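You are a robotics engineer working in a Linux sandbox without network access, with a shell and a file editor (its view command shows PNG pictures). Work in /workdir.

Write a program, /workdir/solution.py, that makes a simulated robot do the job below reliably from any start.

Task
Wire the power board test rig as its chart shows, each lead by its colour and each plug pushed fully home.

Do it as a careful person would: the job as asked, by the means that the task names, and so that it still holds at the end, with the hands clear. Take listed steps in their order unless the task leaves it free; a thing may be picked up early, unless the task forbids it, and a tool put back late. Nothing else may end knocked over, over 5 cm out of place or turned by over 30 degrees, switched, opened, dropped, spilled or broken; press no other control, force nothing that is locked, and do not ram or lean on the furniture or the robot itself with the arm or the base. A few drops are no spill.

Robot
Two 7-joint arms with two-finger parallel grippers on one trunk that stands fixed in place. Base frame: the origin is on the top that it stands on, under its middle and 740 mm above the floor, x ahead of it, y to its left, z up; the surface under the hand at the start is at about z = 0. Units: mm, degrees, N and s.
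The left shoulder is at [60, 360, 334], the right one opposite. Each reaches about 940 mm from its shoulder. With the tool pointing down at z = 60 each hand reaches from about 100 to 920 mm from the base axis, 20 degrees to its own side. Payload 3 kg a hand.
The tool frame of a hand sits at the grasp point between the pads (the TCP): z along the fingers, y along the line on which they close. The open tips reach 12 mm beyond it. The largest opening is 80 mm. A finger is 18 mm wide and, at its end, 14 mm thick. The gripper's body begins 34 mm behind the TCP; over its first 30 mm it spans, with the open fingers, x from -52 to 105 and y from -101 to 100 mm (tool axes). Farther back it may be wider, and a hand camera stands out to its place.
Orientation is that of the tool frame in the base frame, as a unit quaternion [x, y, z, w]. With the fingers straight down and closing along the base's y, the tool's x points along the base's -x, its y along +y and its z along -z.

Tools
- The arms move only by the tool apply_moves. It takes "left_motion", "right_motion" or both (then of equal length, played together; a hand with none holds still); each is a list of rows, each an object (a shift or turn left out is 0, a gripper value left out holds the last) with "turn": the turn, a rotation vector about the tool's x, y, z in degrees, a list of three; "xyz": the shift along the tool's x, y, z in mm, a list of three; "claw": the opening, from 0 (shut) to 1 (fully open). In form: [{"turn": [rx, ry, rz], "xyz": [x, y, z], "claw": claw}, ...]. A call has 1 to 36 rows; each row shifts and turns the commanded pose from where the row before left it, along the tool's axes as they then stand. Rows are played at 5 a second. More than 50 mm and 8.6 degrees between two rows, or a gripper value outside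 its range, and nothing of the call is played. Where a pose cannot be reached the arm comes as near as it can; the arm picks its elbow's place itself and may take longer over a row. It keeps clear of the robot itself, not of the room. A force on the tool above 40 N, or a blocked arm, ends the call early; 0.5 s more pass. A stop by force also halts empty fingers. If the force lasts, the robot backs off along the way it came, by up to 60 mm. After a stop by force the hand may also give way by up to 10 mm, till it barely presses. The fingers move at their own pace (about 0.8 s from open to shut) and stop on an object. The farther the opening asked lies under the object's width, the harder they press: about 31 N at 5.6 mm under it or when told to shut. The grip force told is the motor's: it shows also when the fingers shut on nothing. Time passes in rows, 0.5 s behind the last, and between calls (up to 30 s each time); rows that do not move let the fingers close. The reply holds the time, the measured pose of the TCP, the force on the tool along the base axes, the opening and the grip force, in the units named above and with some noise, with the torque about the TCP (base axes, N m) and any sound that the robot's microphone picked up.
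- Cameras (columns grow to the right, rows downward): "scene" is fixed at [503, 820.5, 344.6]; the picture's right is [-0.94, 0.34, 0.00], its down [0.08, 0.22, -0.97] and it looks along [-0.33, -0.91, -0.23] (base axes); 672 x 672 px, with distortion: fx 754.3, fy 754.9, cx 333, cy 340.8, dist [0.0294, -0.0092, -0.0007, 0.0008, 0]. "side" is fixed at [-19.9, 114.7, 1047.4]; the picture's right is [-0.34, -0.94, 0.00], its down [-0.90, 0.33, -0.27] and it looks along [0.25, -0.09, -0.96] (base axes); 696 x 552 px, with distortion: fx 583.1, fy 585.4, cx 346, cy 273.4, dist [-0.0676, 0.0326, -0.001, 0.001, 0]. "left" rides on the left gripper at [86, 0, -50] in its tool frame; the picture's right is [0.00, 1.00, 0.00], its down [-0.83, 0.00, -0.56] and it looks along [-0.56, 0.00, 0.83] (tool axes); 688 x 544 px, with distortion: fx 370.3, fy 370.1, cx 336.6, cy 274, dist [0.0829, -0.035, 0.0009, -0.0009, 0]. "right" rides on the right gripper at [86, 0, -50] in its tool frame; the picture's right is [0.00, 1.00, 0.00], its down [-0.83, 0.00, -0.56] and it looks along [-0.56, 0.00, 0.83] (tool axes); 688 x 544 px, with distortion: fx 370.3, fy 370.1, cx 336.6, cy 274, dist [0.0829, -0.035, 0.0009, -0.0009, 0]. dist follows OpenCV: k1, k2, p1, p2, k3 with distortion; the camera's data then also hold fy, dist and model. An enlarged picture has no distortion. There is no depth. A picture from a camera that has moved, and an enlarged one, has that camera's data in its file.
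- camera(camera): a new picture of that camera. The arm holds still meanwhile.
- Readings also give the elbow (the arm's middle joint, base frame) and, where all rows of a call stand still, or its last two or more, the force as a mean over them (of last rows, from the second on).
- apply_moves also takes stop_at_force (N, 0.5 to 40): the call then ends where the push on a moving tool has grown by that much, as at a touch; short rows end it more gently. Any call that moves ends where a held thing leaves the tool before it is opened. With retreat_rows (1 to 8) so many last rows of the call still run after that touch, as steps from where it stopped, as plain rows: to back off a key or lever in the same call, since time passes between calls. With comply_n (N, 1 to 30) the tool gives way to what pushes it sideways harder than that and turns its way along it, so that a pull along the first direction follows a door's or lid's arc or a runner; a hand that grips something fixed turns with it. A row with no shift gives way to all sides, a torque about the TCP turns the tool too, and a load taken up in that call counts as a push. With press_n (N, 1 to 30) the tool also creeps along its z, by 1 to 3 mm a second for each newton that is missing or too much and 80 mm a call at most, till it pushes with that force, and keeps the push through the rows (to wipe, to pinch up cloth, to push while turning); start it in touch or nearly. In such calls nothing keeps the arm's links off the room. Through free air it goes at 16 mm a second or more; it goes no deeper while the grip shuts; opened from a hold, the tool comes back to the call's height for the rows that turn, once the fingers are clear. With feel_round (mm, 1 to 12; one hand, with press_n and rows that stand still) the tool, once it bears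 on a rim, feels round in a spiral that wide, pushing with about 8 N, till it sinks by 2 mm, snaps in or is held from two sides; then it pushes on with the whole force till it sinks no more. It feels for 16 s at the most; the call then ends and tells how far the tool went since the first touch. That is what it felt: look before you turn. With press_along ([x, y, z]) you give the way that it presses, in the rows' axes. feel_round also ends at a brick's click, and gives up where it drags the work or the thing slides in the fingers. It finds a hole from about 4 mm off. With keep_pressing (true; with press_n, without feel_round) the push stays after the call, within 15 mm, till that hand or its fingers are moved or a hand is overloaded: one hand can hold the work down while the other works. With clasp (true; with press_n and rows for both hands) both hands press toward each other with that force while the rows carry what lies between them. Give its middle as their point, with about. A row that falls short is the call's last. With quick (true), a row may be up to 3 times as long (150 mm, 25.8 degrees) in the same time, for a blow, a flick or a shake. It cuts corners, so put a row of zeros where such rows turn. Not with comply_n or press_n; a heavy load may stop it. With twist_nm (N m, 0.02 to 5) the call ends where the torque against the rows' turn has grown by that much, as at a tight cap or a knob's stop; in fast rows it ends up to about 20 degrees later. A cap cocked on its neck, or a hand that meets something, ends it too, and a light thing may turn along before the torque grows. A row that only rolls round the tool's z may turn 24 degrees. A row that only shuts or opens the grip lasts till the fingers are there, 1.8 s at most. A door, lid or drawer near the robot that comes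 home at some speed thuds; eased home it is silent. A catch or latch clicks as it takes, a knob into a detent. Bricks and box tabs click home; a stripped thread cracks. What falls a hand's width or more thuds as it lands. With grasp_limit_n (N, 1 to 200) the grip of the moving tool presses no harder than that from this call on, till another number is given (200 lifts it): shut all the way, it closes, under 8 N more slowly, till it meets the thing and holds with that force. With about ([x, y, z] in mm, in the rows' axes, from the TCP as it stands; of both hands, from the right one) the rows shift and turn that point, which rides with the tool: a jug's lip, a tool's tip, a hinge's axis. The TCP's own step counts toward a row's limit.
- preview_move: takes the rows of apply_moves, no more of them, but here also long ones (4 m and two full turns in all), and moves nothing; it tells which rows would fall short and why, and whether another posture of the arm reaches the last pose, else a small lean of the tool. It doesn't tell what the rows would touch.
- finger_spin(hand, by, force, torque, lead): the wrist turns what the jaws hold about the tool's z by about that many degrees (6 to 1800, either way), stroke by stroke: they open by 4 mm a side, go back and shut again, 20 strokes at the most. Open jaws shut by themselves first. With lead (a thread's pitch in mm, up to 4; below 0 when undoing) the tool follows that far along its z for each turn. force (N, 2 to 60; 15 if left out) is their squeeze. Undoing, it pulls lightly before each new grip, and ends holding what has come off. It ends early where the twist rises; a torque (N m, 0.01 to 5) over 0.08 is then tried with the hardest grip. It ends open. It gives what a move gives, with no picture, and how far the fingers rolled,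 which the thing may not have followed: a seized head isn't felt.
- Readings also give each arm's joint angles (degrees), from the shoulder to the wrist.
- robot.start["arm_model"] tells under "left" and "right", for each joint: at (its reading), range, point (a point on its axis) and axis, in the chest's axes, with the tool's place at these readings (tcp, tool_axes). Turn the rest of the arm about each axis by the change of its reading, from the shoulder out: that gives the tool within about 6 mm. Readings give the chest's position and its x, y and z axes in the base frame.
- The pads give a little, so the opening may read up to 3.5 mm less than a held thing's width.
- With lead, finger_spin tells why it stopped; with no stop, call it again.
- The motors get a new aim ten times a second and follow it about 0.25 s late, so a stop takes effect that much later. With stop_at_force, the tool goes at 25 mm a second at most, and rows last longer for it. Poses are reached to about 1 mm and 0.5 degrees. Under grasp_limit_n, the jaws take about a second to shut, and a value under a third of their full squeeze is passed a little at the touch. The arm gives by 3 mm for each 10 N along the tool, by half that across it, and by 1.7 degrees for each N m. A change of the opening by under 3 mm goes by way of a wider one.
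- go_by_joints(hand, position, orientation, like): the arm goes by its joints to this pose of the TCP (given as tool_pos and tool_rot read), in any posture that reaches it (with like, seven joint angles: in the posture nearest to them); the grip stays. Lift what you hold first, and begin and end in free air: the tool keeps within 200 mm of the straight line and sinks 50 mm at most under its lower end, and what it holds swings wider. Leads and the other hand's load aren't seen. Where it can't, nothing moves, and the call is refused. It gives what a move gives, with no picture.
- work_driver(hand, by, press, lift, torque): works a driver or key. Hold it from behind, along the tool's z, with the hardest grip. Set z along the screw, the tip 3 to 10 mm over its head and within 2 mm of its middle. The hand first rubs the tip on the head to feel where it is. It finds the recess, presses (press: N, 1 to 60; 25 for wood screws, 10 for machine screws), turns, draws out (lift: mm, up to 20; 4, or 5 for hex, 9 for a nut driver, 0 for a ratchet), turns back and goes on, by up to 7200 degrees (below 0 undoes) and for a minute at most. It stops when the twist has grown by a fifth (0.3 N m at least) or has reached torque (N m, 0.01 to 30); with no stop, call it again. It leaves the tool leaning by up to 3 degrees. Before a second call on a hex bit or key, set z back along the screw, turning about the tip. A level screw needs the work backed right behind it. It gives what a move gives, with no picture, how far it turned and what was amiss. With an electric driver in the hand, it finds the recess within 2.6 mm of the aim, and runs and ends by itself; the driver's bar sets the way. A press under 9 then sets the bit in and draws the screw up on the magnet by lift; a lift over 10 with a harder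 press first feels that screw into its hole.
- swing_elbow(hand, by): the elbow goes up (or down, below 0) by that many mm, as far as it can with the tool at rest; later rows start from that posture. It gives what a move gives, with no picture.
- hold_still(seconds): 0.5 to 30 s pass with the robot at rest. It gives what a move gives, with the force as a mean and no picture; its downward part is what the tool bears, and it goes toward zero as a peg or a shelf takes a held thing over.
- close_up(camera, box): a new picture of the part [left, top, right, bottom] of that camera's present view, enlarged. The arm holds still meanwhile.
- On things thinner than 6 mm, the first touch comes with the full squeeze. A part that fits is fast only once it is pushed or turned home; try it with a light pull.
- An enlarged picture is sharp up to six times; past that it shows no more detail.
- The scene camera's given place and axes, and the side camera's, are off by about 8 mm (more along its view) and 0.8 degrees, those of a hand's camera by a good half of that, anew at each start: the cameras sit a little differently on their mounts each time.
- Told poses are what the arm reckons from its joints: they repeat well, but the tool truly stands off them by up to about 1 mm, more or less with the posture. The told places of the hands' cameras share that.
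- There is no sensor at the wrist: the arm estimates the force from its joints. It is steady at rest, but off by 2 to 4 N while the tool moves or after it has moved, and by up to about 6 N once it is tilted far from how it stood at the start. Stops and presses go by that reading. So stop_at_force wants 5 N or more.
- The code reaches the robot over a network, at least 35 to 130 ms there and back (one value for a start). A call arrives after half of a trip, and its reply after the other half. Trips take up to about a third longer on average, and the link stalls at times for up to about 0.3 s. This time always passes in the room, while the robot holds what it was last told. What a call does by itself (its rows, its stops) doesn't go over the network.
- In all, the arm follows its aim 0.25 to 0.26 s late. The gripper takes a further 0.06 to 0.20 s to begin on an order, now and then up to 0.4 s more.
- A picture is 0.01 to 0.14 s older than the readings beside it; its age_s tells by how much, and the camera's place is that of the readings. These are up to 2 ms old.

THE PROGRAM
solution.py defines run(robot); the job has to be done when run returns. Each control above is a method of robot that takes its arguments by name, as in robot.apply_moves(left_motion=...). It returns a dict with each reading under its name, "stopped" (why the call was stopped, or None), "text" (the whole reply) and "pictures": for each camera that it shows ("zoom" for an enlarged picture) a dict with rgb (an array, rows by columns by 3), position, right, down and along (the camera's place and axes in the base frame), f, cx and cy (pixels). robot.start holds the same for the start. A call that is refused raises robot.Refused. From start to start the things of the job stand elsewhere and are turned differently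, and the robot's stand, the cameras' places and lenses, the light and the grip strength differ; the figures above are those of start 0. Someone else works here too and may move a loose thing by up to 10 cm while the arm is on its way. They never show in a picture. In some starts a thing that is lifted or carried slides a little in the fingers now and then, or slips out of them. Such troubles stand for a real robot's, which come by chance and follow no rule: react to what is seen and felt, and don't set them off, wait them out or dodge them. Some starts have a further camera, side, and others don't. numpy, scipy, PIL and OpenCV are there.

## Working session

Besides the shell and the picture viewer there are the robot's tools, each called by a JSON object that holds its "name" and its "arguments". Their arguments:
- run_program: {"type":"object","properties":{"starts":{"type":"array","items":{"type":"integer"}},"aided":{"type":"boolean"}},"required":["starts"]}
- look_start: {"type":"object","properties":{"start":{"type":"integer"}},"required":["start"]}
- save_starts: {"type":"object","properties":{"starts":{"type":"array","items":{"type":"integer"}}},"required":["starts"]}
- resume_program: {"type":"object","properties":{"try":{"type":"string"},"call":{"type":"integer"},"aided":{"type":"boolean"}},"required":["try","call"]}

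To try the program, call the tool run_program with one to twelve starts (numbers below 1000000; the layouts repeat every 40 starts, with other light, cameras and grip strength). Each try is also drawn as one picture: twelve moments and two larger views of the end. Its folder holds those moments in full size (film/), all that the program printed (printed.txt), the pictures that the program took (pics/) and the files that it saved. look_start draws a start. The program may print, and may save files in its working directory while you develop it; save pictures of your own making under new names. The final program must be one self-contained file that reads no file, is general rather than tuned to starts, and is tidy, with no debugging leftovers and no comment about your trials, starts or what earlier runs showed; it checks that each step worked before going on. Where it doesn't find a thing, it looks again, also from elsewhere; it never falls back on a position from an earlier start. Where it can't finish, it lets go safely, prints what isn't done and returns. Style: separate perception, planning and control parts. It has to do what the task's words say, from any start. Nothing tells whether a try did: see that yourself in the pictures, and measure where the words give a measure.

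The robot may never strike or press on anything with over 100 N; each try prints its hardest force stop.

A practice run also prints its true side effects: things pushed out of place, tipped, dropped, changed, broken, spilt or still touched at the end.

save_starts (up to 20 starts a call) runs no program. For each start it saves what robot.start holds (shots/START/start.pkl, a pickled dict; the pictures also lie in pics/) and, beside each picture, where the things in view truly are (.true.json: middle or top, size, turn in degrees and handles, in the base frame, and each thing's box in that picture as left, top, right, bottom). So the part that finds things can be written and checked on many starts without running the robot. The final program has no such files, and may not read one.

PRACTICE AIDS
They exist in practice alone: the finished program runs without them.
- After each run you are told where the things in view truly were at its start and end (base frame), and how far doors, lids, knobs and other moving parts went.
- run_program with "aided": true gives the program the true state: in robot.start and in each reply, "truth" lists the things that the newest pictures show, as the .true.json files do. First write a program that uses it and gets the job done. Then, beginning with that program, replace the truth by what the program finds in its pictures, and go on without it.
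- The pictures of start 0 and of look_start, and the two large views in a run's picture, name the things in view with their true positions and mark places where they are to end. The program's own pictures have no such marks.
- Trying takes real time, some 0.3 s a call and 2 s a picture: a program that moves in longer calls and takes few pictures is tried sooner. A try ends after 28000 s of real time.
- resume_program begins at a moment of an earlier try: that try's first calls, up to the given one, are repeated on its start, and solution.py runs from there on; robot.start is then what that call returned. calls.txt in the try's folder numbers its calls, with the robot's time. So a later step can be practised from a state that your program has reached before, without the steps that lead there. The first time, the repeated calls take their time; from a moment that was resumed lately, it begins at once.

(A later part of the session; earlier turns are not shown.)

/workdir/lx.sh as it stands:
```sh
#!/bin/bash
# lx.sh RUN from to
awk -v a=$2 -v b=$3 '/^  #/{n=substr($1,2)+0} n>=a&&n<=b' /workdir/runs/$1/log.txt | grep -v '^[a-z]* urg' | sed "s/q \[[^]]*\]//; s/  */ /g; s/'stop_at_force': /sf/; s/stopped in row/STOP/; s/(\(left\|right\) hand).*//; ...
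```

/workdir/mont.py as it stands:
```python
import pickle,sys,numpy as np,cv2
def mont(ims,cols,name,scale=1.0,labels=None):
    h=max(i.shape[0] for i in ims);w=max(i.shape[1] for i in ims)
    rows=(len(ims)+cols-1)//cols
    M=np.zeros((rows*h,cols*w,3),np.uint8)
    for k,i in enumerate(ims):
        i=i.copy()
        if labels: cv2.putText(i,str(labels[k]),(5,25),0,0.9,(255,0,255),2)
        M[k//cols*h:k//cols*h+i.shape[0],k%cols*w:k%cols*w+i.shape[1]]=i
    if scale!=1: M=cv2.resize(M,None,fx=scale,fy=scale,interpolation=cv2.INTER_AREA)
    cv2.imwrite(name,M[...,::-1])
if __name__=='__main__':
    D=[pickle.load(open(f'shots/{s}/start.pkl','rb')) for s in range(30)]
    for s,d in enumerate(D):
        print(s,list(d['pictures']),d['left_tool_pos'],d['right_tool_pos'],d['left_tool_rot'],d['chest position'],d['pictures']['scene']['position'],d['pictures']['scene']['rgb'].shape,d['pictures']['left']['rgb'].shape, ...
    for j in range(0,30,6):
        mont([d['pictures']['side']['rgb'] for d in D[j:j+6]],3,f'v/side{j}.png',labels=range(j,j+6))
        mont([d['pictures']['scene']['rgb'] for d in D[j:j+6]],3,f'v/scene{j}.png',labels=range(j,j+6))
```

```bash
cd /workdir; ./lx.sh 045_start43 442 622 | cut -c1-170 | head -230
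```

```text
 #442 go_by r 0 [489.9, -330.0, 540.0] F [-0.9, -0.8, 2.3] w 19.8
DO 442 yellow plug left m 0.74/0.72 plug [232. -92.] s 4 at [232. -70. 13. 90. 0.] to [288. -5. 71. 180. -10.]
 #443 l 1 [490.1, 329.8, 540.1] F [1.2, -1.7, -2.8] w 16.6
 #444 go_by l 0 [312.0, -70.3, 224.8] F [0.5, -1.9, -2.5] w 16.6
 #445 hold_ r 0 [490.0, -330.0, 540.0] F [-1.3, 1.2, 0.7] w 19.8
 #446 camera left
 #447 l 3 [233.0, -69.6, 225.0] F [-0.8, -1.9, -2.0] w 16.6
 #448 l 9 {sf18.0} [231.3, -70.0, 97.7] F [-1.3, -2.1, -1.6] w 16.6
 #449 hold_ r 0 [489.9, -330.1, 540.1] F [-1.1, 1.0, -0.2] w 19.8
 #450 camera left
fit [231.8 -92.3 5.5] [ -6.9 -99.8 0. ] 0.77 
 #451 l 10 {sf14} [233.7, -69.3, 31.7] F [-0.6, -1.5, -2.2] w 16.6
 #452 l 7 {sf14} [234.2, -70.3, 15.5] F [-0.5, 1.9, 3.9] w 16.6
 #453 l 2 {'grasp_limit_n': 200.0} [233.5, -70.7, 15.6] F [-2.5, 1.0, 6.0] w 10.2
 #454 l 5 {sf18.0} [233.3, -70.3, 62.8] F [-1.2, -0.3, -4.2] w 10.2
 #455 l 3 {sf18.0} [229.8, -67.9, 84.8] F [-0.6, -1.4, -2.0] w 10.2
 #456 l 9 {sf18.0} [254.2, 10.6, 107.5] F [-0.7, -2.5, -3.7] w 10.2
 #457 l 6 {sf18.0} [290.1, -5.6, 72.7] F [-1.1, -1.5, -1.1] w 10.2
 #458 l 4 {sf18.0} [289.5, -6.0, 38.3] F [-0.1, -1.1, -2.1] w 10.2
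 #459 l 18 {sf5} [303.7, -5.8, 39.0] F [-2.4, -0.2, -2.0] w 10.2 STOP 13 
slid -1.2
 #460 l 2 {'grasp_limit_n': 10.0} [303.7, -5.8, 38.9] F [-1.8, -0.4, -1.8] w 10.7
 #461 l 34 {sf18.0} [344.2, -6.5, 82.7] F [-2.3, -2.2, -3.2] w 11.0
 #462 l 2 {'grasp_limit_n': 200.0} [344.0, -6.5, 82.6] F [-1.3, -2.7, -2.8] w 10.4
 #463 l 10 {sf13} [367.4, -5.5, 97.5] F [-1.9, -0.7, -1.7] w 10.4
 #464 l 3 {'press_n': 20, 'feel_round': 6} [368.0, -5.7, 76.7] F [-1.6, -0.7, 0.8] w 10.4 STOP 3 
insert [ 0.7 0.3 -1.4] ok
 #465 l 1 [367.8, -5.3, 76.5] F [0.5, 0.7, -2.3] w 17.3
 #466 l 3 {sf18.0} [359.7, -6.4, 71.1] F [0.5, -1.1, 0.0] w 17.4
 #467 l 2 {'grasp_limit_n': 200.0} [358.8, -6.4, 70.4] F [0.5, 1.3, 1.0] w 10.7
 #468 l 11 {sf24} [359.7, -6.4, 70.4] F [-2.3, 0.3, 3.8] w 10.7 STOP 9 
 #469 l 1 [359.8, -5.7, 70.4] F [-1.3, 0.6, -0.5] w 19.4
 #470 l 2 {sf9.0} [378.6, -6.1, 69.4] F [-0.4, -0.2, -1.9] w 19.7
push [19.8 -0.2 -1.1]
 #471 l 1 [378.6, -6.0, 69.5] F [-0.1, -0.3, -2.3] w 19.7
 #472 l 23 {sf9.0} [379.8, -7.3, 339.7] F [0.4, -2.1, -4.7] w 19.7
 #473 go_by l 0 [207.8, -5.5, 258.5] F [-0.4, 0.3, -3.0] w 19.7
 #474 hold_ r 0 [489.9, -330.0, 540.1] F [-0.5, -0.6, 1.1] w 19.8
 #475 camera left
 #476 close_up left
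gap 476 -6.0 2.4 0.91 []
 #477 l 1 [208.1, -5.6, 258.6] F [-0.7, 0.4, -2.9] w 19.7
 #478 go_by l 0 [329.0, -5.6, 224.8] F [-0.2, -2.1, -0.9] w 19.7
 #479 l 24 {sf18.0} [358.6, -5.5, 70.8] F [-1.0, -1.6, -2.5] w 19.5
 #480 l 1 [358.6, -5.4, 71.0] F [-1.2, -1.1, -2.4] w 16.5
 #481 l 1 {sf18.0} [358.7, -6.2, 70.2] F [-2.0, -1.0, -2.1] w 16.5
 #482 l 2 {'grasp_limit_n': 200.0} [358.7, -6.3, 70.6] F [-0.8, 0.3, 0.4] w 10.7
 #483 l 11 {sf24} [359.6, -6.2, 70.5] F [-0.7, 1.4, 2.8] w 10.7 snap STOP 8 
 #484 l 1 [359.6, -5.7, 70.6] F [0.7, 1.1, -1.4] w 19.4
 #485 l 2 {sf9.0} [377.6, -5.7, 69.2] F [-5.4, -0.1, -1.0] w 19.5
push [18.8 0.2 -1.3]
 #486 l 1 [378.1, -6.0, 69.5] F [-4.9, -1.2, -0.5] w 19.5
 #487 l 23 {sf9.0} [380.2, -7.3, 339.6] F [0.6, 0.6, -2.3] w 19.7
 #488 go_by l 0 [208.0, -5.8, 259.2] F [-0.5, -1.4, -2.6] w 19.7
 #489 hold_ r 0 [490.0, -330.1, 540.1] F [-0.5, -1.0, -0.5] w 19.8
 #490 camera left
 #491 close_up left
gap 491 -6.0 3.0 0.90 []
 #492 l 1 [208.0, -5.6, 259.1] F [-0.5, -1.2, -2.8] w 19.7
 #493 go_by l 0 [329.1, -5.4, 224.6] F [-1.4, 0.2, -2.0] w 19.7
 #494 l 24 {sf18.0} [359.0, -5.5, 70.5] F [-1.2, 0.0, -0.2] w 19.5
 #495 l 2 {'grasp_limit_n': 200.0} [358.9, -5.6, 70.7] F [-0.4, -0.2, -1.1] w 10.7
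 #496 l 4 [359.1, -5.1, 84.9] F [0.7, -1.2, -2.8] w 10.7 pop
HEARD 496 pop
 #497 l 18 {sf9.0} [373.7, -5.9, 85.3] F [-0.4, -0.2, -3.2] w 10.7
 #498 l 8 {sf9.0} [344.1, -5.6, 84.9] F [-0.5, -1.6, -2.5] w 10.7
 #499 l 4 {sf9.0} [358.7, -5.1, 85.3] F [-1.6, 0.7, -1.4] w 10.7
 #500 l 3 {'press_n': 20, 'feel_round': 6} [357.6, -5.8, 70.2] F [-1.1, 0.5, 0.7] w 10.7 STOP 3 
 #501 l 1 [357.9, -5.4, 69.3] F [0.3, 0.0, -1.4] w 16.6
 #502 l 1 {sf18.0} [358.9, -5.9, 70.9] F [-1.2, 0.4, -2.8] w 16.6
 #503 l 2 {'grasp_limit_n': 200.0} [358.8, -5.8, 70.8] F [-1.1, 0.6, -2.5] w 10.7
 #504 l 11 {sf24} [359.7, -6.4, 70.9] F [0.9, 1.6, 1.0] w 10.7 STOP 9 
 #505 l 1 [359.8, -6.1, 71.0] F [0.0, -0.8, -2.0] w 19.5
 #506 l 2 {sf9.0} [377.4, -6.0, 69.1] F [-3.2, 0.6, -1.3] w 19.5
push [18.6 -0.1 -1.4]
 #507 l 1 [377.7, -6.1, 69.3] F [-2.9, 0.7, -1.2] w 19.5
 #508 l 23 {sf9.0} [378.7, -5.0, 340.0] F [0.1, -0.3, -2.2] w 19.7
 #509 go_by l 0 [490.0, 330.6, 539.7] F [-0.7, -0.9, -3.6] w 19.7
 #510 go_by r 0 [454.4, -41.4, 403.7] F [-1.2, -0.9, 1.2] w 19.8
 #511 go_by r 0 [206.9, 150.3, 259.0] F [-0.7, -0.2, 1.0] w 19.8
 #512 hold_ r 0 [207.4, 150.2, 259.2] F [-1.1, -0.4, 1.1] w 19.8
 #513 camera right
 #514 close_up right
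gap 514 189.0 0.0 0.97 []
 #515 go_by r 0 [207.1, 66.3, 259.2] F [-2.4, 0.3, -0.3] w 19.8
 #516 hold_ r 0 [207.2, 66.6, 259.2] F [-2.3, 0.2, -0.7] w 19.8
 #517 camera right
 #518 close_up right
gap 518 67.0 0.2 0.86 []
 #519 go_by r 0 [490.3, -328.9, 539.6] F [-2.4, -0.9, -0.3] w 19.8
 #520 go_by l 0 [207.3, -6.0, 258.6] F [0.7, -0.9, -1.3] w 19.7
 #521 hold_ r 0 [490.1, -328.9, 539.6] F [-1.6, -1.2, 0.5] w 19.8
 #522 camera left
 #523 close_up left
gap 523 -6.0 2.6 0.87 []
 #524 go_by l 0 [207.7, -44.4, 259.0] F [1.9, -0.5, -1.5] w 19.7
 #525 hold_ r 0 [490.1, -329.1, 539.6] F [-1.0, -0.3, 0.8] w 19.8
 #526 camera left
 #527 close_up left
gap 527 -44.0 -0.6 1.00 []
 #528 go_by l 0 [207.7, -82.1, 259.2] F [0.2, -1.1, -1.8] w 19.7
 #529 hold_ r 0 [490.1, -328.9, 539.6] F [-1.6, -1.0, 0.6] w 19.8
 #530 camera left
 #531 close_up left
gap 531 -82.0 -0.4 0.98 []
 #532 go_by l 0 [207.5, -119.9, 258.1] F [-1.4, -1.0, -2.9] w 19.7
 #533 hold_ r 0 [490.2, -328.8, 539.6] F [-1.1, -0.8, 0.3] w 19.8
 #534 camera left
 #535 close_up left
gap 535 -120.0 -0.2 1.00 []
 #536 go_by l 0 [207.7, -150.5, 259.1] F [0.8, -1.1, -2.4] w 19.7
 #537 hold_ r 0 [490.1, -329.1, 539.6] F [-0.7, -1.0, 0.1] w 19.8
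 #538 camera left
 #539 close_up left
gap 539 -190.0 0.0 0.91 []
 #540 go_by l 0 [207.7, -150.3, 259.1] F [0.3, -1.2, -1.3] w 19.7
 #541 hold_ r 0 [490.1, -329.1, 539.6] F [-1.4, -0.8, 0.0] w 19.8
 #542 camera left
 #543 close_up left
gap 543 -234.0 -0.2 0.97 []
 #544 l 1 [207.7, -150.3, 259.1] F [0.3, -1.0, -2.1] w 19.7
 #545 go_by l 0 [328.3, -5.7, 224.9] F [-1.0, -2.3, -3.0] w 19.7
 #546 l 24 {sf18.0} [358.4, -6.1, 70.6] F [-2.7, 0.3, -1.4] w 19.5
 #547 l 1 [358.3, -6.0, 70.7] F [-2.8, -0.1, -1.5] w 16.6
 #548 l 1 {sf18.0} [359.3, -5.8, 69.9] F [-2.5, 0.0, -1.5] w 16.6
 #549 l 2 {'grasp_limit_n': 200.0} [359.1, -6.2, 70.5] F [-0.9, -0.7, -2.0] w 10.7
 #550 l 11 {sf24} [359.7, -6.1, 70.6] F [-1.8, -0.6, 2.6] w 10.7 STOP 9 
 #551 l 1 [359.7, -5.9, 70.7] F [-0.1, -0.7, -2.7] w 19.5
 #552 l 2 {sf9.0} [378.4, -5.7, 69.2] F [-2.5, 0.0, -3.6] w 19.5
push [19.6 0.2 -1.3]
 #553 l 1 [378.7, -5.9, 69.2] F [-2.0, -0.6, -3.7] w 19.5
 #554 l 23 {sf9.0} [378.4, -6.1, 339.8] F [0.1, -0.3, -2.5] w 19.7
 #555 go_by l 0 [208.1, -5.6, 259.2] F [-0.3, -1.4, -2.6] w 19.7
 #556 hold_ r 0 [490.0, -328.8, 539.6] F [-1.4, -0.5, 0.1] w 19.8
 #557 camera left
 #558 close_up left
gap 558 -6.0 3.2 0.91 []
 #559 l 1 [208.3, -5.7, 259.1] F [-0.5, -1.3, -2.8] w 19.7
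 #560 go_by l 0 [329.2, -5.5, 224.8] F [1.0, -1.7, -0.8] w 19.7
 #561 l 24 {sf18.0} [359.0, -6.4, 70.6] F [-2.0, -0.1, -2.5] w 19.5
 #562 l 2 {'grasp_limit_n': 200.0} [358.9, -6.1, 70.7] F [-1.7, 1.0, -2.2] w 10.7
 #563 l 4 [358.7, -6.6, 84.8] F [-1.8, -2.3, -1.5] w 10.7
 #564 l 18 {sf9.0} [352.4, 6.3, 84.5] F [-0.1, -1.1, -1.5] w 10.7
 #565 l 8 {sf9.0} [365.7, -18.7, 84.4] F [0.2, 1.3, -2.1] w 10.7
 #566 l 4 {sf9.0} [359.3, -6.3, 84.8] F [0.8, -0.6, -3.1] w 10.7
 #567 l 3 {'press_n': 20, 'feel_round': 6} [358.7, -4.9, 69.6] F [-1.4, -0.1, 1.5] w 10.7 STOP 3 
 #568 l 1 [358.8, -5.0, 68.9] F [-1.5, -0.7, -0.2] w 16.6
 #569 l 1 {sf18.0} [358.9, -6.1, 70.5] F [-1.5, 1.2, -2.5] w 16.6
 #570 l 2 {'grasp_limit_n': 200.0} [358.8, -6.0, 70.4] F [-1.5, 0.8, -3.7] w 10.7
 #571 l 11 {sf24} [359.1, -6.4, 70.5] F [-3.0, -0.1, 2.6] w 10.7 STOP 9 
 #572 l 1 [359.1, -6.1, 70.6] F [-1.4, 0.4, -1.2] w 19.5
 #573 l 2 {sf9.0} [377.3, -5.3, 69.0] F [-2.8, -0.6, -2.7] w 19.5
push [18.5 0.6 -1.5]
 #574 l 1 [377.6, -5.5, 69.4] F [-2.1, -0.7, -2.5] w 19.5
 #575 l 23 {sf9.0} [378.2, -5.4, 339.7] F [-0.6, -2.3, -3.4] w 19.7
 #576 go_by l 0 [207.7, -5.4, 258.7] F [1.5, 0.3, -1.4] w 19.7
 #577 hold_ r 0 [490.1, -328.8, 539.6] F [-0.8, 0.2, 0.9] w 19.8
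 #578 camera left
 #579 close_up left
gap 579 -6.0 2.4 0.90 []
 #580 l 1 [208.0, -5.5, 258.8] F [0.4, -0.1, -1.7] w 19.7
 #581 go_by l 0 [329.0, -5.9, 225.2] F [-0.8, -1.4, -1.8] w 19.7
 #582 l 24 {sf18.0} [359.1, -6.0, 70.6] F [-1.8, 0.1, -2.5] w 19.5
 #583 l 1 [359.0, -6.0, 70.7] F [-1.5, 0.3, -2.2] w 16.6
 #584 l 1 {sf18.0} [359.0, -6.0, 70.7] F [-1.6, 0.1, -2.4] w 16.6
 #585 l 2 {'grasp_limit_n': 200.0} [359.0, -6.1, 70.1] F [-0.9, -1.2, -2.3] w 10.7
 #586 l 11 {sf24} [359.1, -6.2, 70.2] F [-1.4, 0.7, 3.0] w 10.7 STOP 9 
 #587 l 1 [359.1, -6.0, 70.3] F [-0.3, -0.2, -1.3] w 19.5
 #588 l 2 {sf9.0} [378.2, -5.9, 68.7] F [-2.8, -0.1, -2.2] w 19.5
push [19.4 0. -1.8]
 #589 l 1 [378.3, -6.0, 68.9] F [-2.2, -0.2, -2.1] w 19.5
 #590 l 23 {sf9.0} [378.5, -6.3, 339.5] F [-0.8, -1.5, -3.6] w 19.7
 #591 go_by l 0 [208.1, -6.1, 258.6] F [0.1, -1.1, -1.5] w 19.7
 #592 hold_ r 0 [490.2, -329.0, 539.6] F [-0.7, -1.7, 1.9] w 19.8
 #593 camera left
 #594 close_up left
gap 594 -6.0 2.8 0.91 []
 #595 l 1 [208.2, -6.2, 258.5] F [0.1, -1.0, -1.4] w 19.7
 #596 go_by l 0 [329.5, -5.6, 224.5] F [-2.3, -1.0, -0.7] w 19.7
 #597 l 24 {sf18.0} [358.9, -5.8, 70.6] F [-2.1, -0.6, -0.5] w 19.7
 #598 l 2 {'grasp_limit_n': 200.0} [358.9, -5.8, 70.6] F [-1.7, -0.9, -1.2] w 10.7
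 #599 l 4 [358.8, -6.0, 85.3] F [-0.4, -1.1, -2.6] w 10.7
 #600 l 18 {sf9.0} [352.4, -19.8, 94.9] F [-2.6, 0.1, 4.5] w 10.7 STOP 18 
 #601 l 8 {sf9.0} [365.0, 7.7, 83.4] F [-1.0, -1.2, 0.9] w 10.7
 #602 l 4 {sf9.0} [359.0, -4.9, 84.2] F [1.1, -1.2, -0.5] w 10.7
 #603 l 3 {'press_n': 20, 'feel_round': 6} [359.0, -4.5, 70.5] F [-2.9, 0.8, 3.7] w 10.7 STOP 3 
 #604 l 1 [359.0, -4.4, 70.4] F [-0.7, -0.2, -1.5] w 16.6
 #605 l 1 {sf18.0} [358.9, -5.6, 69.6] F [0.2, -1.7, -2.2] w 16.6
 #606 l 2 {'grasp_limit_n': 200.0} [359.1, -5.7, 68.9] F [0.7, -2.4, -2.2] w 10.7
 #607 l 10 {sf24} [359.1, -6.1, 68.6] F [-2.1, -0.7, 3.1] w 10.7 STOP 9 
 #608 l 1 [359.2, -5.9, 68.8] F [-0.6, -1.2, -1.6] w 19.5
 #609 l 2 {sf9.0} [379.0, -5.7, 67.1] F [-1.4, -0.9, -2.0] w 19.7
push [20.2 0.2 -3.4]
 #610 l 1 [378.5, -6.0, 67.4] F [0.2, -0.2, -2.0] w 19.7
 #611 l 23 {sf9.0} [379.7, -5.2, 339.7] F [0.1, -1.1, -3.1] w 19.7
 #612 go_by l 0 [207.7, -6.0, 259.2] F [0.9, -1.9, -2.3] w 19.7
 #613 hold_ r 0 [490.1, -328.9, 539.6] F [-1.3, 0.2, 1.5] w 19.8
 #614 camera left
 #615 close_up left
gap 615 -6.0 3.0 0.89 []
CHECKPOINT 615 [1, 3, 4, 5, 6, 7, 8, 9] t 1268.2 cpu 49
 #616 go_by l 0 [295.8, -180.0, 289.7] F [-1.7, -0.3, -1.5] w 19.7
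 #617 hold_ r 0 [490.2, -329.0, 539.6] F [-2.2, 0.2, 0.5] w 19.8
 #618 camera left
 #619 go_by l 0 [296.1, 150.9, 289.5] F [-1.7, -1.8, -1.3] w 19.7
 #620 hold_ r 0 [490.2, -328.7, 539.6] F [-3.0, -0.1, -0.6] w 19.8
 #621 camera left
 #622 go_by l 0 [489.8, 330.6, 540.5] F [-1.4, -1.9, -1.5] w 19.7
DO 622 red plug right m 0.85/0.71 plug [119. 149.] s 0 at [130. 130. 13. -60. 0.] to [ 288. 232. 71. -180. -10.]
```

```bash
cd /workdir; cat src/n_skills.py
```

```text
# ---- Taking hold and letting go ------------------------------------------------------

NARROW = 17.0                                   # the opening with which the fingers go down among the leads
FULL_GRIP, PIVOT_GRIP = 200.0, 10.0             # N
TUG, SNAG = 9.0, 18.0                           # N: a cable drawn taut; more than it takes to brush one aside
CLEAR_Z = 340.0                                 # a cable that hangs on the hand is taut by this height

# Changes of the hand's key that shed a cable. All cables end in the row of sockets, ahead of the robot.
SINK, EASE = (0, 0, -200, 0, 0), (0, 0, -30, 0, 0)
DUCK, GO_BACK = [SINK, (-85, 0, 0, 0, 0), SINK, (-45, 0, 0, 0, 0)], [EASE, (70, 0, 0, 0, 0)]
WAYS_OUT = [DUCK, GO_BACK, GO_BACK, [EASE, (0, 0, 0, 70, 0)], [EASE, (0, 0, 0, -140, 0)], [EASE, (0, 0, 0, 70, -35)],
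            [EASE, (0, 0, 0, 0, 70)], [EASE, (0, 70, 0, 0, -35)], [EASE, (0, -140, 0, 0, 0)], DUCK, GO_BACK, GO_BACK]


def look_closely(hand, plan, place):
    """Goes through the plan's two lookouts; gives what they show round a place, the nearer sight first."""
    grid = level_grid(place[0] + np.array([-70, 70]), place[1] + np.array([-70, 70]), place[2], MAP_STEP)
    hand.open_to(NARROW)
    hand.travel(plan.posture)
    first = hand.look()
    hand.follow(plan.approach[1])
    hand.follow(plan.approach[2], length=15, stop_at_force=SNAG)
    return [Sight(view, grid, hand.room.solid_distance) for view in (hand.look(), first)]


def roomy_grasp(hand, grasps, shifts=()):
    """The first of some grasps that the hand has room for, and for the shifts that are to follow."""
    for grasp in grasps:
        if hand.has_room(shifted(grasp, 60 * UP), grasp, *(shifted(grasp, shift) for shift in shifts)):
            return grasp
    raise Setback(f"the {hand.name} hand has too little room there")


def come_down(hand, key, force):
    """Lowers the fingers to a key; gives how far above it they met something."""
    hand.follow(shifted(key, 60 * UP), shifted(key, 18 * UP), length=8, stop_at_force=14)
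    hand.try_to_follow(key, length=3, force=force)
    return hand.position[2] - key[2]


def holds(hand, widths=BARREL_WIDTHS):
    return widths[0] < hand.opening < widths[1]


def make_sure_of_hold(hand, widths=BARREL_WIDTHS):
    if not holds(hand, widths):
        raise Setback(f"the fingers stand {hand.opening:.1f} mm apart, which is not what they should hold")


def take_hold(hand, grasp, widths):
    """Goes down to a grasp and shuts the fingers on something whose width lies in a range."""
    if come_down(hand, grasp, 14) > 5:
        raise Setback("the fingers came down on something")
    hand.grip(FULL_GRIP)
    make_sure_of_hold(hand, widths)


def withdraw(hand):
    """Lets go, and rises clear of the cables. Where one lies across the hand, it tries one way out after another."""
    def rise(force):
        return hand.nudge((0, 0, max(0.0, CLEAR_Z - hand.position[2]), 0, 0), force)

    hand.open_to(NARROW + 3)
    for way_out in WAYS_OUT:
        if rise(TUG):
            return
        for change in way_out:
            hand.nudge(change, TUG)
    if not rise(TUG) and not rise(35):
        raise Setback(f"the {hand.name} hand is caught")


# ---- Moving a plug on the table ------------------------------------------------------

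def find_hold(hand, errand):
    sights = look_closely(hand, errand.plan, errand.hold.middle)
    hold, clearness = fit_rod(sights, errand.colour, errand.hold)
    if clearness < 0.35:
        raise Setback(f"the {errand.colour} lead is not where it was seen")
    return hold


def drag(hand, errand):
    hold, plan = find_hold(hand, errand), errand.plan
    shift = (plan.onward[-1] - plan.grasp)[:3] * (1, 1, 0)
    headings = plan.grasp[3] + (hold.heading - errand.hold.heading) * np.array([1, 0])
    grasp = roomy_grasp(hand, [rod_grasp(hold, heading, plan.grasp[4]) for heading in headings], drag_shifts(shift))
    if abs(np.sin(np.radians(grasp[3] - hold.heading))) > 0.2:
        hand.open_to(26 + 2 * hold.radius)
    take_hold(hand, grasp, BARREL_WIDTHS if hold.radius == PLUG_RADIUS else CABLE_WIDTHS)
    hand.follow(*stroke_keys("drag", hand.key, shift), length=10, stop_at_force=12)


def rake(hand, errand):
    shift = (errand.plan.onward[-1] - errand.plan.grasp)[:3]
    grasp = roomy_grasp(hand, [rake_key(hand.room, find_hold(hand, errand), errand.plan.grasp[4])], [shift])
    hand.open_to(6)
    if come_down(hand, grasp, 6) > 13:
        raise Setback("the fingers came down on something")
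    lower = (grasp[2] - hand.position[2]).clip(-2, 0) * UP
    hand.follow(shifted(hand.key, shift + lower), length=5, stop_at_force=SNAG)
    hand.follow(shifted(hand.key, 25 * UP))


# ---- Plugging in ---------------------------------------------------------------------

def pick_up(hand, errand):
    """Takes the errand's plug off the table; gives it as it is held."""
    sights = look_closely(hand, errand.plan, errand.plug.front)
    near = [plug for plug in spot_plugs(sights[:1], errand.colour)
            if np.linalg.norm(plug.front - errand.plug.front) < 22 and plug.direction @ errand.plug.direction > 0.8]
    plug, quality = fit_plug(sights, errand.colour, (near + [errand.plug])[0])
    if quality < 0.45:
        raise Setback(f"the {errand.colour} plug is not where it was seen")
    lean, rise = errand.plan.grasp[4], np.degrees(np.arcsin(plug.direction[2]))
    grasps = [plug_grasp(plug, lean) for lean in (lean + max(rise, 0), lean, *GRASP_LEANS)]
    take_hold(hand, roomy_grasp(hand, grasps, [LIFT]), BARREL_WIDTHS)
    held = plug.in_frame(hand.position, hand.axes)
    return Plug(held.front * (1, 0, 1), unit(held.direction * (1, 0, 1)))


def carry(hand, held, socket, tether, passed):
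    """Takes the held plug from the table to the wall before a socket, and notes the keys that it has passed."""
    lifted, onward = shifted(hand.key, LIFT), plugging_keys(held, socket)
    hand.follow(lifted, length=10, stop_at_force=SNAG)
    passed.append(lifted)
    way = best_carry(hand.room, hand.arm, hand.room.resting[hand.name][None], lifted, onward, tether, 500, PASSABLE)
    if not way:
        raise Setback("there is no way to the socket from here")
    for key in way[1][1:]:
        make_sure_of_hold(hand)
        hand.follow(key, length=10, stop_at_force=SNAG)
        passed.append(key)
    hand.follow(passed[-1] + onward[1] - onward[0], length=10, stop_at_force=SNAG)
    make_sure_of_hold(hand)


def touch_wall(hand, held, wall):
    """Moves the pin up to the wall; gives the plug as that shows it to be held."""
    hinge, reach = hinge_of(held)
    direction = hand.axes @ held.direction

    def slid():
        return (wall[0] - (hand.position + hand.axes @ hinge)[0]) / direction[0] - reach - 1.5

    for _ in range(4):
        if slid() < -12:
            break
        if not hand.try_to_follow(shifted(hand.key, (slid() + 13) * X_AXIS), length=1.5, force=5) and slid() < 8:
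            return Plug(held.front + slid() * held.direction, held.direction)
    raise Setback("the pin did not meet the instrument's front")


def stand_upright(hand, held, wall):
    """Rolls the held plug upright against the wall; gives it as then held."""
    held = touch_wall(hand, held, wall)
    keys, upright = pivot_keys(held, wall, hand.key[3], 12)
    hand.grip(PIVOT_GRIP)
    hand.follow(*keys, length=2.5, stop_at_force=SNAG)
    hand.grip(FULL_GRIP)
    make_sure_of_hold(hand)
    return upright


def feel_into_hole(hand):
    """Feels for the hole under the held plug and pushes it in; tells whether it was heard to snap home."""
    reply = hand.play([{}] * 3, press_n=20, feel_round=6, press_along=(hand.axes.T @ -UP).tolist())
    return "snap" in str(reply.get("heard"))


def find_hole(hand, held, socket):
    """Takes the upright plug from the wall to the socket, and leaves it in the hole."""
    start = hand.key
    seated = seated_key(held, socket, start[3])
    poised = shifted(seated, (PIN_LENGTH + 3) * UP)
    if not hand.try_to_follow(*socket_route(start, seated), poised, length=6, force=13):
        hand.follow(*detour_route(start, seated), poised, length=6, stop_at_force=SNAG)
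    make_sure_of_hold(hand)
    if not feel_into_hole(hand) and not -11 < hand.position[2] - seated[2] < PIN_LENGTH - 5:
        raise Setback("the pin did not find the hole")


def push_home(hand, socket):
    """Takes a new, square hold of a plug that stands in its socket, and pushes it down."""
    grasp = standing_grasp(socket, hand.key[3])
    hand.open_to(NARROW)
    hand.try_to_follow(grasp, length=4, force=SNAG)
    hand.grip(FULL_GRIP)
    make_sure_of_hold(hand, (BARREL_WIDTHS[0], NARROW))
    hand.try_to_follow(shifted(grasp, -16 * UP), length=1.5, force=24)
    hand.open_to(NARROW + 3)
    hand.nudge((20, 0, 0, 0, 0), TUG)           # behind the plug, so that its cable is not lifted by a pad


def put_back(hand, passed):
    """Takes a held plug back through the keys that it came by, and sets it down."""
    if hand.position[0] > hand.room.front_x - 45:
        raised = shifted(hand.key, max(0.0, 105 - hand.position[2]) * UP - 4 * X_AXIS)
        hand.try_to_follow(raised, length=10, force=SNAG)
    for key in passed[:0:-1]:
        if not hand.try_to_follow(key, length=15, force=SNAG):
            break
    hand.try_to_follow(shifted(hand.key, (passed[0][2] + 4 - hand.position[2]) * UP), length=4, force=6)


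def plug_in(hand, errand):
    """Leaves the errand's plug standing in its socket, and tells so."""
    socket = hand.sockets[errand.socket]
    held = pick_up(hand, errand)
    passed = [hand.key]
    try:
        carry(hand, held, socket, errand.tether, passed)
        held = stand_upright(hand, held, socket - WALL_TO_SOCKET * X_AXIS)
        find_hole(hand, held, socket)
    except Setback:
        if holds(hand, (CABLE_WIDTHS[0], NARROW)):
            put_back(hand, passed)
        raise
    attempt(push_home, hand, socket)
    return True


def revisit(hand, posture, approach):
    """Brings the open fingers round a plug that stands in a socket, from the front."""
    hand.open_to(NARROW + 3)
    hand.travel(posture)
    hand.follow(*approach[1:], length=8, stop_at_force=SNAG)


def sweep_socket(hand, gap, way):
    """Draws out a plug that stands proud by gap, sweeps one way with its pin what lay under it, and puts it back."""
    hand.grip(FULL_GRIP)
    make_sure_of_hold(hand)
    drawn = shifted(hand.key, (PIN_LENGTH - gap + 1.5) * UP)
    hand.follow(drawn, length=4)
    for shifts in ([25 * UP, 25 * UP - 15 * way, -15 * way], [15 * way], [0 * way]):
        hand.try_to_follow(*shifted(drawn, np.array(shifts)), length=4, force=TUG)
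    feel_into_hole(hand)


def push_again(hand, socket, gap, pushes):
    """Pushes home a plug that stands proud by gap. Where earlier pushes have not helped, a cable must lie under it."""
    approach = revisit_keys(socket)
    arrivals = arrivals_for(hand.room, hand.arm, approach)[0]
    if not len(arrivals):
        raise Setback(f"the {hand.name} hand cannot get at that socket")
    revisit(hand, arrivals[0], approach)
    if pushes % 2 and gap > CABLE_RADIUS - 0.5:
        sweep_socket(hand, gap, compass(180.0 + 60 * (pushes - 1)))
    push_home(hand, socket)


def venture(hand, route):
    """Tries a route, and comes back the same way if the hand is caught; tells whether it got to the end."""
    passed = [hand.key_near(route[0])]
    for key in route:
        if not hand.try_to_follow(key, length=10, force=SNAG):
            hand.try_to_follow(*passed[::-1], length=10, force=SNAG)
            return False
        passed.append(key)
    return True


def lay_down(hand, down, trailing):
    """Lays a plug that is held upright flat on the table, and slips the fingers out from under its cable.

    The cable trails to one side (a sign of y). It is apt to hang on a finger, which shutting the raised fingers shows.
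    """
    hand.try_to_follow(shifted(down, 12 * UP), length=8, force=SNAG)
    hand.try_to_follow(shifted(down, -7 * UP), length=1.5, force=5)
    hand.grip(PIVOT_GRIP)
    hand.try_to_follow(*toppling_keys(hand.key), length=2.5, force=SNAG)
    flat = hand.key
    for sideways in trailing * np.array([50, -50, 70, -70, 0]):
        hand.open_to(70)
        for change in ((0, sideways, 5, 0, 0), SLIP_OUT, (0, 0, 130, 0, 0)):
            hand.nudge(change, TUG)
        hand.grip(PIVOT_GRIP)
        if hand.opening < 1.5:
            return
        hand.try_to_follow(shifted(flat, 8 * UP), length=8, force=TUG)


def unplug(hand, errand):
    """Pulls out a plug and lays it down on the table; where no way is free, puts it back in its socket."""
    plan, (pulled, down) = errand.plan, errand.plan.onward
    revisit(hand, plan.posture, plan.approach)
    hand.grip(FULL_GRIP)
    make_sure_of_hold(hand, (BARREL_WIDTHS[0], NARROW))
    hand.follow(pulled, length=4)
    if not any(hand.has_room(*route) and venture(hand, route) for route in exit_routes(pulled, down)):
        hand.follow(pulled, shifted(plan.grasp, (PIN_LENGTH + 3) * UP), length=6, stop_at_force=SNAG)
        feel_into_hole(hand)
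        raise Setback("the plug cannot be brought out from among the cables")
    lay_down(hand, down, np.sign(pulled[1] - down[1]))
```

```bash
cd /workdir; cat src/p_job.py src/k_choice.py
```

```text
# ======================================================================================
# The job
# ======================================================================================

MOST_ROUNDS = 60
RIG_VIEWS = [(135, -20, 380), (180, -40, 410), (225, -20, 380), (180, -15, 450),        # heading, lean, distance
             (150, -30, 450), (210, -30, 450), (180, -28, 330), (165, -8, 400), (195, -8, 400)]
TABLE_VIEWS = [(150, 180, -35), (-180, 180, -35)]                                       # y, heading, lean
FURTHER_VIEWS = [(0, 180, -48), (280, 200, -30), (-300, 160, -30), (100, 100, -20), (-100, 260, -20)]
SOCKET_VIEWS = [(0, 10), (70, 3), (-70, 3), (0, -4)]                                    # change of y, lean


class Job:
    def __init__(self, robot):
        self.link = Link(robot)
        self.room = Room({name: Arm(name, robot.start) for name in HANDS})
        self.hands = {name: Hand(self.link, self.room, name) for name in HANDS}
        self.progress = None

    # ---- Looking ----

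    @staticmethod
    def park(hand):
        key = key_at([490, 330 * HANDS[hand.name], 540], 180, 0)
        if np.linalg.norm(hand.position - key[:3]) > 5:
            hand.travel_to(key)

    def make_room_for(self, hand):
        self.park(self.hands[other_hand(hand.name)])

    @staticmethod
    def look_from(hand, key):
        hand.travel_to(key)
        return hand.look()

    def find_rig(self, hand):
        """The middle of the row of sockets."""
        for y, lean in ((0, -15), (80, -25), (-80, -25), (0, -35)):
            view = attempt(self.look_from, hand, viewpoint(np.array([330, y, PANEL_Z]), 180, lean, 450))
            rings = find_rings(view) if view else []
            if len(rings) >= SOCKET_COUNT - 2:
                self.room.place_rig(rings)
                return rings.mean(0)
        raise Setback("the row of sockets is not to be seen")

    def measure_rig(self, hand, middle):
        """Finds the sockets, and how the hand's camera is off, from as many views as it takes."""
        views = []
        for slant in RIG_VIEWS:
            views += filter(None, [attempt(self.look_from, hand, viewpoint(middle, *slant))])
            found = len(views) >= 4 and calibrate(views)
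            if found:
                hand.mount, hand.sockets = found
                return
        raise Setback("the sockets cannot be measured")

    def read_wiring(self, hand):
        for offset in ((50, 0, 338), (20, 0, 310), (70, 60, 370), (70, -60, 370)):
            view = attempt(self.look_from, hand, key_at(hand.sockets.mean(0) + offset, 180, 0))
            wiring = view and read_chart(view, hand.sockets)
            if wiring:
                return wiring
        raise Setback("the chart cannot be read")

    def get_ready(self):
        left, right = self.hands["left"], self.hands["right"]
        for hand in (left, right):
            hand.open_to(NARROW + 3)
            raised = shifted(hand.key, max(0, 400 - hand.position[2]) * UP)
            hand.follow(raised, key_at([470, raised[1], 480], *raised[3:]), length=48)
        self.park(right)
        middle = self.find_rig(left)
        self.measure_rig(left, middle)
        self.park(left)
        self.measure_rig(right, middle)
        self.progress = Progress((left.sockets + right.sockets) / 2, self.read_wiring(right))
        self.room.place_rig(self.progress.sockets)

    def look_over_table(self, hand, viewings):
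        grid = level_grid((-70, self.room.front_x - 2), (-470, 450), PLUG_RADIUS, MAP_STEP)
        views = [attempt(self.look_from, hand, viewpoint(np.array([self.room.front_x - 90, y, 0]), heading, lean, 380))
                 for y, heading, lean in sorted(viewings, key=lambda viewing: viewing[0] * HANDS[hand.name])]
        self.park(hand)
        return [Sight(view, grid, self.room.solid_distance) for view in views if view]

    def choose(self):
        """Surveys the table, from more places if need be; gives the next errand."""
        hand = min(self.hands.values(), key=lambda hand: hand.position[2])
        self.make_room_for(hand)
        sights, errand = [], None
        for viewings in (TABLE_VIEWS, FURTHER_VIEWS):
            sights += self.look_over_table(hand, viewings)
            errand = sights and Chooser(self.room, self.progress, Survey(sights)).next_errand()
            if errand and errand.merit > FAIR_MERIT:
                break
        if not errand:
            raise Setback("no loose plug can be got at")
        return errand

    def hand_for(self, k):
        """The hand that gets at a socket more freely, which is that of the far side."""
        return self.hands["right" if self.progress.sockets[k][1] > 0 else "left"]

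    def inspect(self, k):
        """Notes how proud the plug in a socket stands, or that there is none."""
        hand, findings = self.hand_for(k), []
        socket = hand.sockets[k]
        self.make_room_for(hand)
        for aside, lean in SOCKET_VIEWS:
            target = np.array([socket[0], socket[1].clip(-150, 150) + aside, socket[2]])
            view = attempt(self.look_from, hand, viewpoint(target, 180, lean, 350))
            if view:
                findings.append(plug_gap(hand.look_enlarged(view.project(socket)), socket))
                if findings[-1][1] > 0.85:
                    break
        if not findings:
            raise Setback("the socket cannot be looked at")
        gap = max(findings, key=lambda finding: finding[1])[0]
        if gap is None:
            self.set_seated(k, False)
        else:
            self.progress.gaps[k] = gap

    # ---- Doing ----

    def set_seated(self, k, seated):
        self.progress.set_seated(k, seated)
        self.room.plugged = self.progress.sockets[list(self.progress.seated)]

    def use(self, hand, skill, *arguments):
        """Lets a hand do something among the leads, and takes it clear of them whatever came of that."""
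        self.make_room_for(hand)
        outcome = attempt(skill, hand, *arguments)
        attempt(withdraw, hand)
        return outcome

    def carry_out(self, errand):
        skill = {"plug": plug_in, "unplug": unplug, "rake": rake, "drag": drag}[errand.kind]
        self.progress.note(errand)
        if self.use(self.hands[errand.plan.hand], skill, errand):
            self.set_seated(errand.socket, True)

    def push(self, k):
        hand, pushes = self.hand_for(k), self.progress.pushes[k]
        self.progress.pushes[k] += 1
        self.use(hand, push_again, hand.sockets[k], self.progress.gaps.pop(k), pushes)

    def check_plugs(self):
        """Looks at the plugs that are in doubt, and pushes those that stand proud, till none does.

        All are in doubt once one was heard to come out; and at the end, since work on one may have tugged another.
        """
        while True:
            if self.link.heard_pop or len(self.progress.seated) == SOCKET_COUNT:
                self.progress.gaps.clear()
            self.link.heard_pop = False
            for k in self.progress.in_doubt():
                attempt(self.inspect, k)
            if not self.progress.to_push():
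                return
            for k in self.progress.to_push():
                attempt(self.push, k)

    def next_round(self):
        """Does the next errand and checks on the plugs; tells whether there was an errand to do."""
        errand = len(self.progress.seated) < SOCKET_COUNT and attempt(self.choose)
        if errand:
            attempt(self.carry_out, errand)
        if not errand or errand.is_rescue:
            self.progress.gaps.clear()
            for k in self.progress.used:
                self.set_seated(k, True)
        self.check_plugs()
        return bool(errand)

    def work(self):
        idle_rounds = 0
        for _ in range(MOST_ROUNDS):
            idle_rounds = 0 if self.next_round() else idle_rounds + 1
            if len(self.progress.gaps) == SOCKET_COUNT or idle_rounds == 3:
                return

    def finish(self):
        for hand in sorted(self.hands.values(), key=lambda hand: hand.position[2]):
            attempt(self.park, hand)
        print(self.progress.report() if self.progress else "Not done: no lead is plugged in.")


def run(robot):
    job = Job(robot)
    for _ in range(2):
        attempt(job.get_ready)
        if job.progress:
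            job.work()
            break
    job.finish()


# ---- What to do next -----------------------------------------------------------------

FAIR_MERIT = 0.3                                # an errand under this waits while there is a better one
HOME_GAP = 1.1                                  # a plug that stands no prouder than this is home
MOST_PUSHES = 6                                 # for one plug


@dataclass
class Errand:
    kind: str                                   # "plug", "drag", "rake" or "unplug"
    colour: str
    plug: Plug                                  # the plug that it is for
    plan: Plan
    merit: float
    socket: int = None
    tether: Tether = None
    hold: Rod = None
    is_rescue: bool = False                     # whether it unplugs a lead or pulls at one whose plug is not in view


class Progress:
    """What the job knows of the rig, what is done and what has been tried."""

    def __init__(self, sockets, wiring):
        self.sockets, self.wiring = sockets, wiring
        self.seated = set()                             # the sockets that hold their plug
        self.used = set()                               # the sockets that have ever held it
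        self.gaps = {}                                  # how proud those plugs stand that are not in doubt
        self.pushes = Counter()                         # how often each socket's plug has been pushed again
        self.shifts = Counter()                         # how often each lead has been shifted to no avail so far
        self.rescues = Counter()                        # how often each lead has had a rescue
        self.lengths = dict.fromkeys(COLOURS, 0.0)      # the greatest span that each lead has shown
        self.tried = []                                 # kind, colour, hand and place of the errands so far

    def free(self, colour):
        return [k for k in self.wiring[colour] if k not in self.seated]

    def taken(self, colour):
        return [k for k in self.wiring[colour] if k in self.seated]

    def set_seated(self, k, seated):
        self.seated = self.seated | {k} if seated else self.seated - {k}
        self.used |= self.seated
        for colour in COLOURS:
            if k in self.wiring[colour]:
                self.shifts[colour] = 0

    def in_doubt(self):
        return sorted(self.seated - set(self.gaps))

    def to_push(self):
        return [k for k, gap in self.gaps.items() if gap > HOME_GAP and self.pushes[k] < MOST_PUSHES]

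    def note(self, errand):
        self.shifts[errand.colour] += errand.hold is not None
        self.rescues[errand.colour] += errand.is_rescue
        place = errand.hold.middle if errand.hold else errand.plug.point(GRASP_BACK)
        self.tried.append((errand.kind, errand.colour, errand.plan.hand, place))

    def tries(self, kind, colour, place, hand=None):
        """How often much the same has been tried before."""
        return sum((kind, colour) == past[:2] and hand in (None, past[2]) and np.linalg.norm((place - past[3])[:2]) < 14
                   for past in self.tried)

    def tether(self, colour):
        """What holds back the loose plug of a lead whose other plug is home."""
        home = self.taken(colour)
        if not home:
            return Tether(np.zeros(3))
        first, goal = self.sockets[home + self.free(colour)]
        return Tether(first + 40 * UP, max(self.lengths[colour] - 95, np.linalg.norm(first - goal) + 70), goal=goal)

    def report(self):
        lacking = [f"the {colour} plug of socket {k + 1} from the left is "
                   + ("not seen to be home" if k in self.seated else "not in")
                   for colour in COLOURS for k in self.wiring[colour] if self.gaps.get(k, np.inf) > HOME_GAP]
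        return f"Not done: {'; '.join(lacking)}." if lacking else "The rig is wired as its chart shows."


class Chooser:
    """Picks the next errand from a survey."""

    def __init__(self, room, progress, survey):
        self.room, self.progress, self.survey = room, progress, survey
        self.loose = {colour: sorted(survey.plugs[colour][:len(progress.free(colour))], key=lambda plug: -plug.front[1])
                      for colour in COLOURS if progress.free(colour)}
        for colour, plugs in self.loose.items():
            if len(plugs) == 2:
                span = np.linalg.norm(plugs[0].front - plugs[1].front)
                progress.lengths[colour] = max(progress.lengths[colour], span)

    def all_in_view(self, colour):
        return len(self.loose[colour]) == len(self.progress.free(colour))

    def urgency(self, colour):
        """A lead that is begun comes first; then those that lie on top, and of them the one nearest the instruments."""
        plugs = self.loose[colour]
        if not self.all_in_view(colour):
            return -1.0
        if len(plugs) == 1:
            return 3.0
        return self.survey.lies_on_top(colour, plugs) + np.mean([plug.front[0] for plug in plugs]) / 300

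    def arms_for(self, kind, colour, place):
        """The arms that have failed least at this."""
        tries = {name: self.progress.tries(kind, colour, place, name) for name in HANDS}
        return [self.room.arms[name] for name in HANDS if tries[name] == min(tries.values())]

    def sequel(self, colour, place, socket, other, goal):
        """How well it will go with the other plug, once the first has gone from a place to a socket: 0 at best."""
        other = towed(other, self.progress.lengths[colour] - 95, [*np.linspace(place, socket - 75 * X_AXIS, 8), socket])
        finisher = self.room.arms["left" if socket[1] > goal[1] else "right"]
        return (0.8 * (comfort(self.room, other, Tether(socket)) - 1) - cramp(finisher, goal - 70 * X_AXIS).clip(max=1)
                - 0.2 * finishing_trouble(self.room, other, Tether(socket, goal=goal)).clip(max=1))

    def plugging(self, colour):
        """The best way to plug in one of a lead's loose plugs, or None."""
        plugs, free, errands = self.loose[colour], self.progress.free(colour), []
        sockets = self.progress.sockets[free]
        for n, plug in enumerate(plugs):
            place = plug.point(GRASP_BACK)
            for m, socket in enumerate(sockets):
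                tether = self.progress.tether(colour)
                merit = (1 - self.survey.hindrance(colour, place, bearing(plug.direction))
                         - 0.45 * self.progress.tries("plug", colour, place) - np.linalg.norm(socket - place) / 3000)
                if not self.all_in_view(colour):
                    merit -= 0.9
                if len(plugs) == 2:
                    tether = Tether(plugs[1 - n].front)
                    merit += self.sequel(colour, place, socket, plugs[1 - n], sockets[1 - m]) - 0.3 * (n != m)
                tether.curl = self.survey.curl(colour, plug, tether.anchor)
                errands.append(Errand("plug", colour, plug, None, merit, free[m], tether))
        best = None
        for errand in sorted(errands, key=lambda errand: -errand.merit):
            if best and best.merit > errand.merit:
                break
            errand.plan = plan_plugging(self.room, errand.plug, self.progress.sockets[errand.socket], errand.tether,
                                        self.arms_for("plug", colour, errand.plug.point(GRASP_BACK)))
            if errand.plan:
                errand.merit -= 0.7 * np.clip(GOOD_PLAN - errand.plan.merit, 0, 0.5)
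                best = errand if not best or errand.merit > best.merit else best
        return best

    def rising(self, colour, hold):
        """How near a hold is to where its cable rises from the table to a socket: 0 is far from it, 1 too near."""
        distances = np.linalg.norm(self.progress.sockets[self.progress.taken(colour)] - hold.middle, axis=1)
        return np.max((140 - distances) / 55, initial=0) * (hold.radius < PLUG_RADIUS)

    def holds(self, colour, plug, shown):
        """Places on the cable to move a plug by."""
        return [hold for hold in self.survey.cable_holds(colour, shown)
                if 45 < np.linalg.norm(hold.middle - plug.front) < 240 and self.rising(colour, hold) < 1]

    def shifting(self, colour, plug):
        """The best way to bring a plug out into the open, or None."""
        holds = self.holds(colour, plug, self.survey.trail(colour, plug, 16))
        return self.best_stroke(colour, plug, [barrel_of(plug), *holds])

    def fetching(self, colour):
        """The best way to bring out a plug that is not in view and may lie on an instrument, or None."""
        shown = self.survey.maps[colour] > 0.45
        if not shown.any():
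            return None
        socket = min(self.progress.sockets[self.progress.free(colour)],
                     key=lambda socket: np.linalg.norm(self.survey.grid[shown] - socket, axis=1).min())
        plug = Plug(np.append(socket[:2] + (20, 0), PLUG_RADIUS), X_AXIS)
        errand = self.best_stroke(colour, plug, self.holds(colour, plug, shown))
        return errand and replace(errand, merit=0.2 - 0.25 * self.progress.rescues[colour], is_rescue=True)

    def unplugging(self, colour):
        """The last resort for a lead that is begun: to take it out and lay it on the table afresh; or None."""
        for k in self.progress.taken(colour):
            socket, other = self.progress.sockets[[k, self.progress.free(colour)[0]]]
            plan = plan_unplugging(self.room, socket, other, self.arms_for("unplug", colour, socket))
            merit = -0.1 - 0.25 * self.progress.rescues[colour]
            return plan and Errand("unplug", colour, Plug(socket, -UP), plan, merit, k, is_rescue=True)
        return None

    def best_stroke(self, colour, plug, holds):
        strokes = [stroke for ways in (drags, rakes)
                   for stroke in ways(self.room, self.survey, colour, plug, holds, self.progress.tether(colour))]
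        futility = 0.08 * max(0, self.progress.shifts[colour] - 4)
        for stroke in strokes:
            tries = self.progress.tries(stroke.kind, colour, stroke.hold.middle)
            stroke.merits = stroke.merits - 0.4 * tries - 0.4 * self.rising(colour, stroke.hold) - futility
        best = None
        for stroke in sorted(strokes, key=lambda stroke: -stroke.merits.max())[:80]:
            if best and best.merit > stroke.merits.max() - 0.1:
                break
            plan = plan_stroke(self.room, stroke, self.arms_for(stroke.kind, colour, stroke.hold.middle))
            if plan and (not best or plan.merit > best.merit):
                best = Errand(stroke.kind, colour, plug, plan, plan.merit, hold=stroke.hold)
        return best

    def ease(self, colour, plug):
        """How readily a plug can be taken where it lies: 1 at best."""
        place = plug.point(GRASP_BACK)
        return (comfort(self.room, plug, self.progress.tether(colour)) - 0.45 * self.progress.tries("plug", colour, place)
                - self.survey.hindrance(colour, place, bearing(plug.direction)))

    def errand_for(self, colour):
        """The next step for a lead: to plug it in if that looks well, else to shift its worse placed plug."""
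        plugging = self.plugging(colour)
        if plugging and (plugging.merit > 0.55 or not self.all_in_view(colour)):
            return plugging
        for plug in sorted(self.loose[colour], key=lambda plug: self.ease(colour, plug)):
            wanted = not plugging or plugging.merit < 0 or self.ease(colour, plug) < 0.5
            shifting = wanted and self.shifting(colour, plug)
            if shifting and (not plugging or shifting.merit > plugging.merit):
                return shifting
        return plugging

    def next_errand(self):
        errands = []
        for colour in sorted(self.loose, key=self.urgency, reverse=True):
            errand = self.errand_for(colour)
            if errand and errand.merit > FAIR_MERIT:
                return errand
            errands.append(errand)
        errands += [self.fetching(colour) for colour in self.loose if not self.all_in_view(colour)]
        errands += [self.unplugging(colour) for colour in self.loose]
        return max(filter(None, errands), key=lambda errand: errand.merit, default=None)
```

```bash
cd /workdir; cat cv.py; ls runs/045_start43 | head -30; python3 cv.py 045_start43 476 523 558 594 615 723
```

```text
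"cv.py RUN n n ...: the plain picture and the close-up of some inspections"
from load import *
from mont import mont
d=sys.argv[1]; A=[];B=[]
for n in map(int,sys.argv[2:]):
    vs,s=pickle.load(open(f'runs/{d}/c{n}.pkl','rb')); A.append(cv2.resize(vs['image'].astype(np.uint8)[::-1,::-1],(430,340)))
    p=list(pickle.load(open(f'runs/{d}/p{n-1}.pkl','rb'))['pictures'].values())[0]['rgb'][::-1,::-1]; B.append(p[90:430,129:559].copy())
mont(B+A,len(A),'v/a.png',labels=sys.argv[2:]*2)
c129.pkl
c170.pkl
c238.pkl
c308.pkl
c351.pkl
c394.pkl
c435.pkl
c476.pkl
c491.pkl
c514.pkl
c518.pkl
c523.pkl
c527.pkl
c531.pkl
c535.pkl
c539.pkl
c543.pkl
c558.pkl
c579.pkl
c594.pkl
c615.pkl
c656.pkl
c701.pkl
c705.pkl
c709.pkl
c713.pkl
c719.pkl
c723.pkl
c727.pkl
c731.pkl
```

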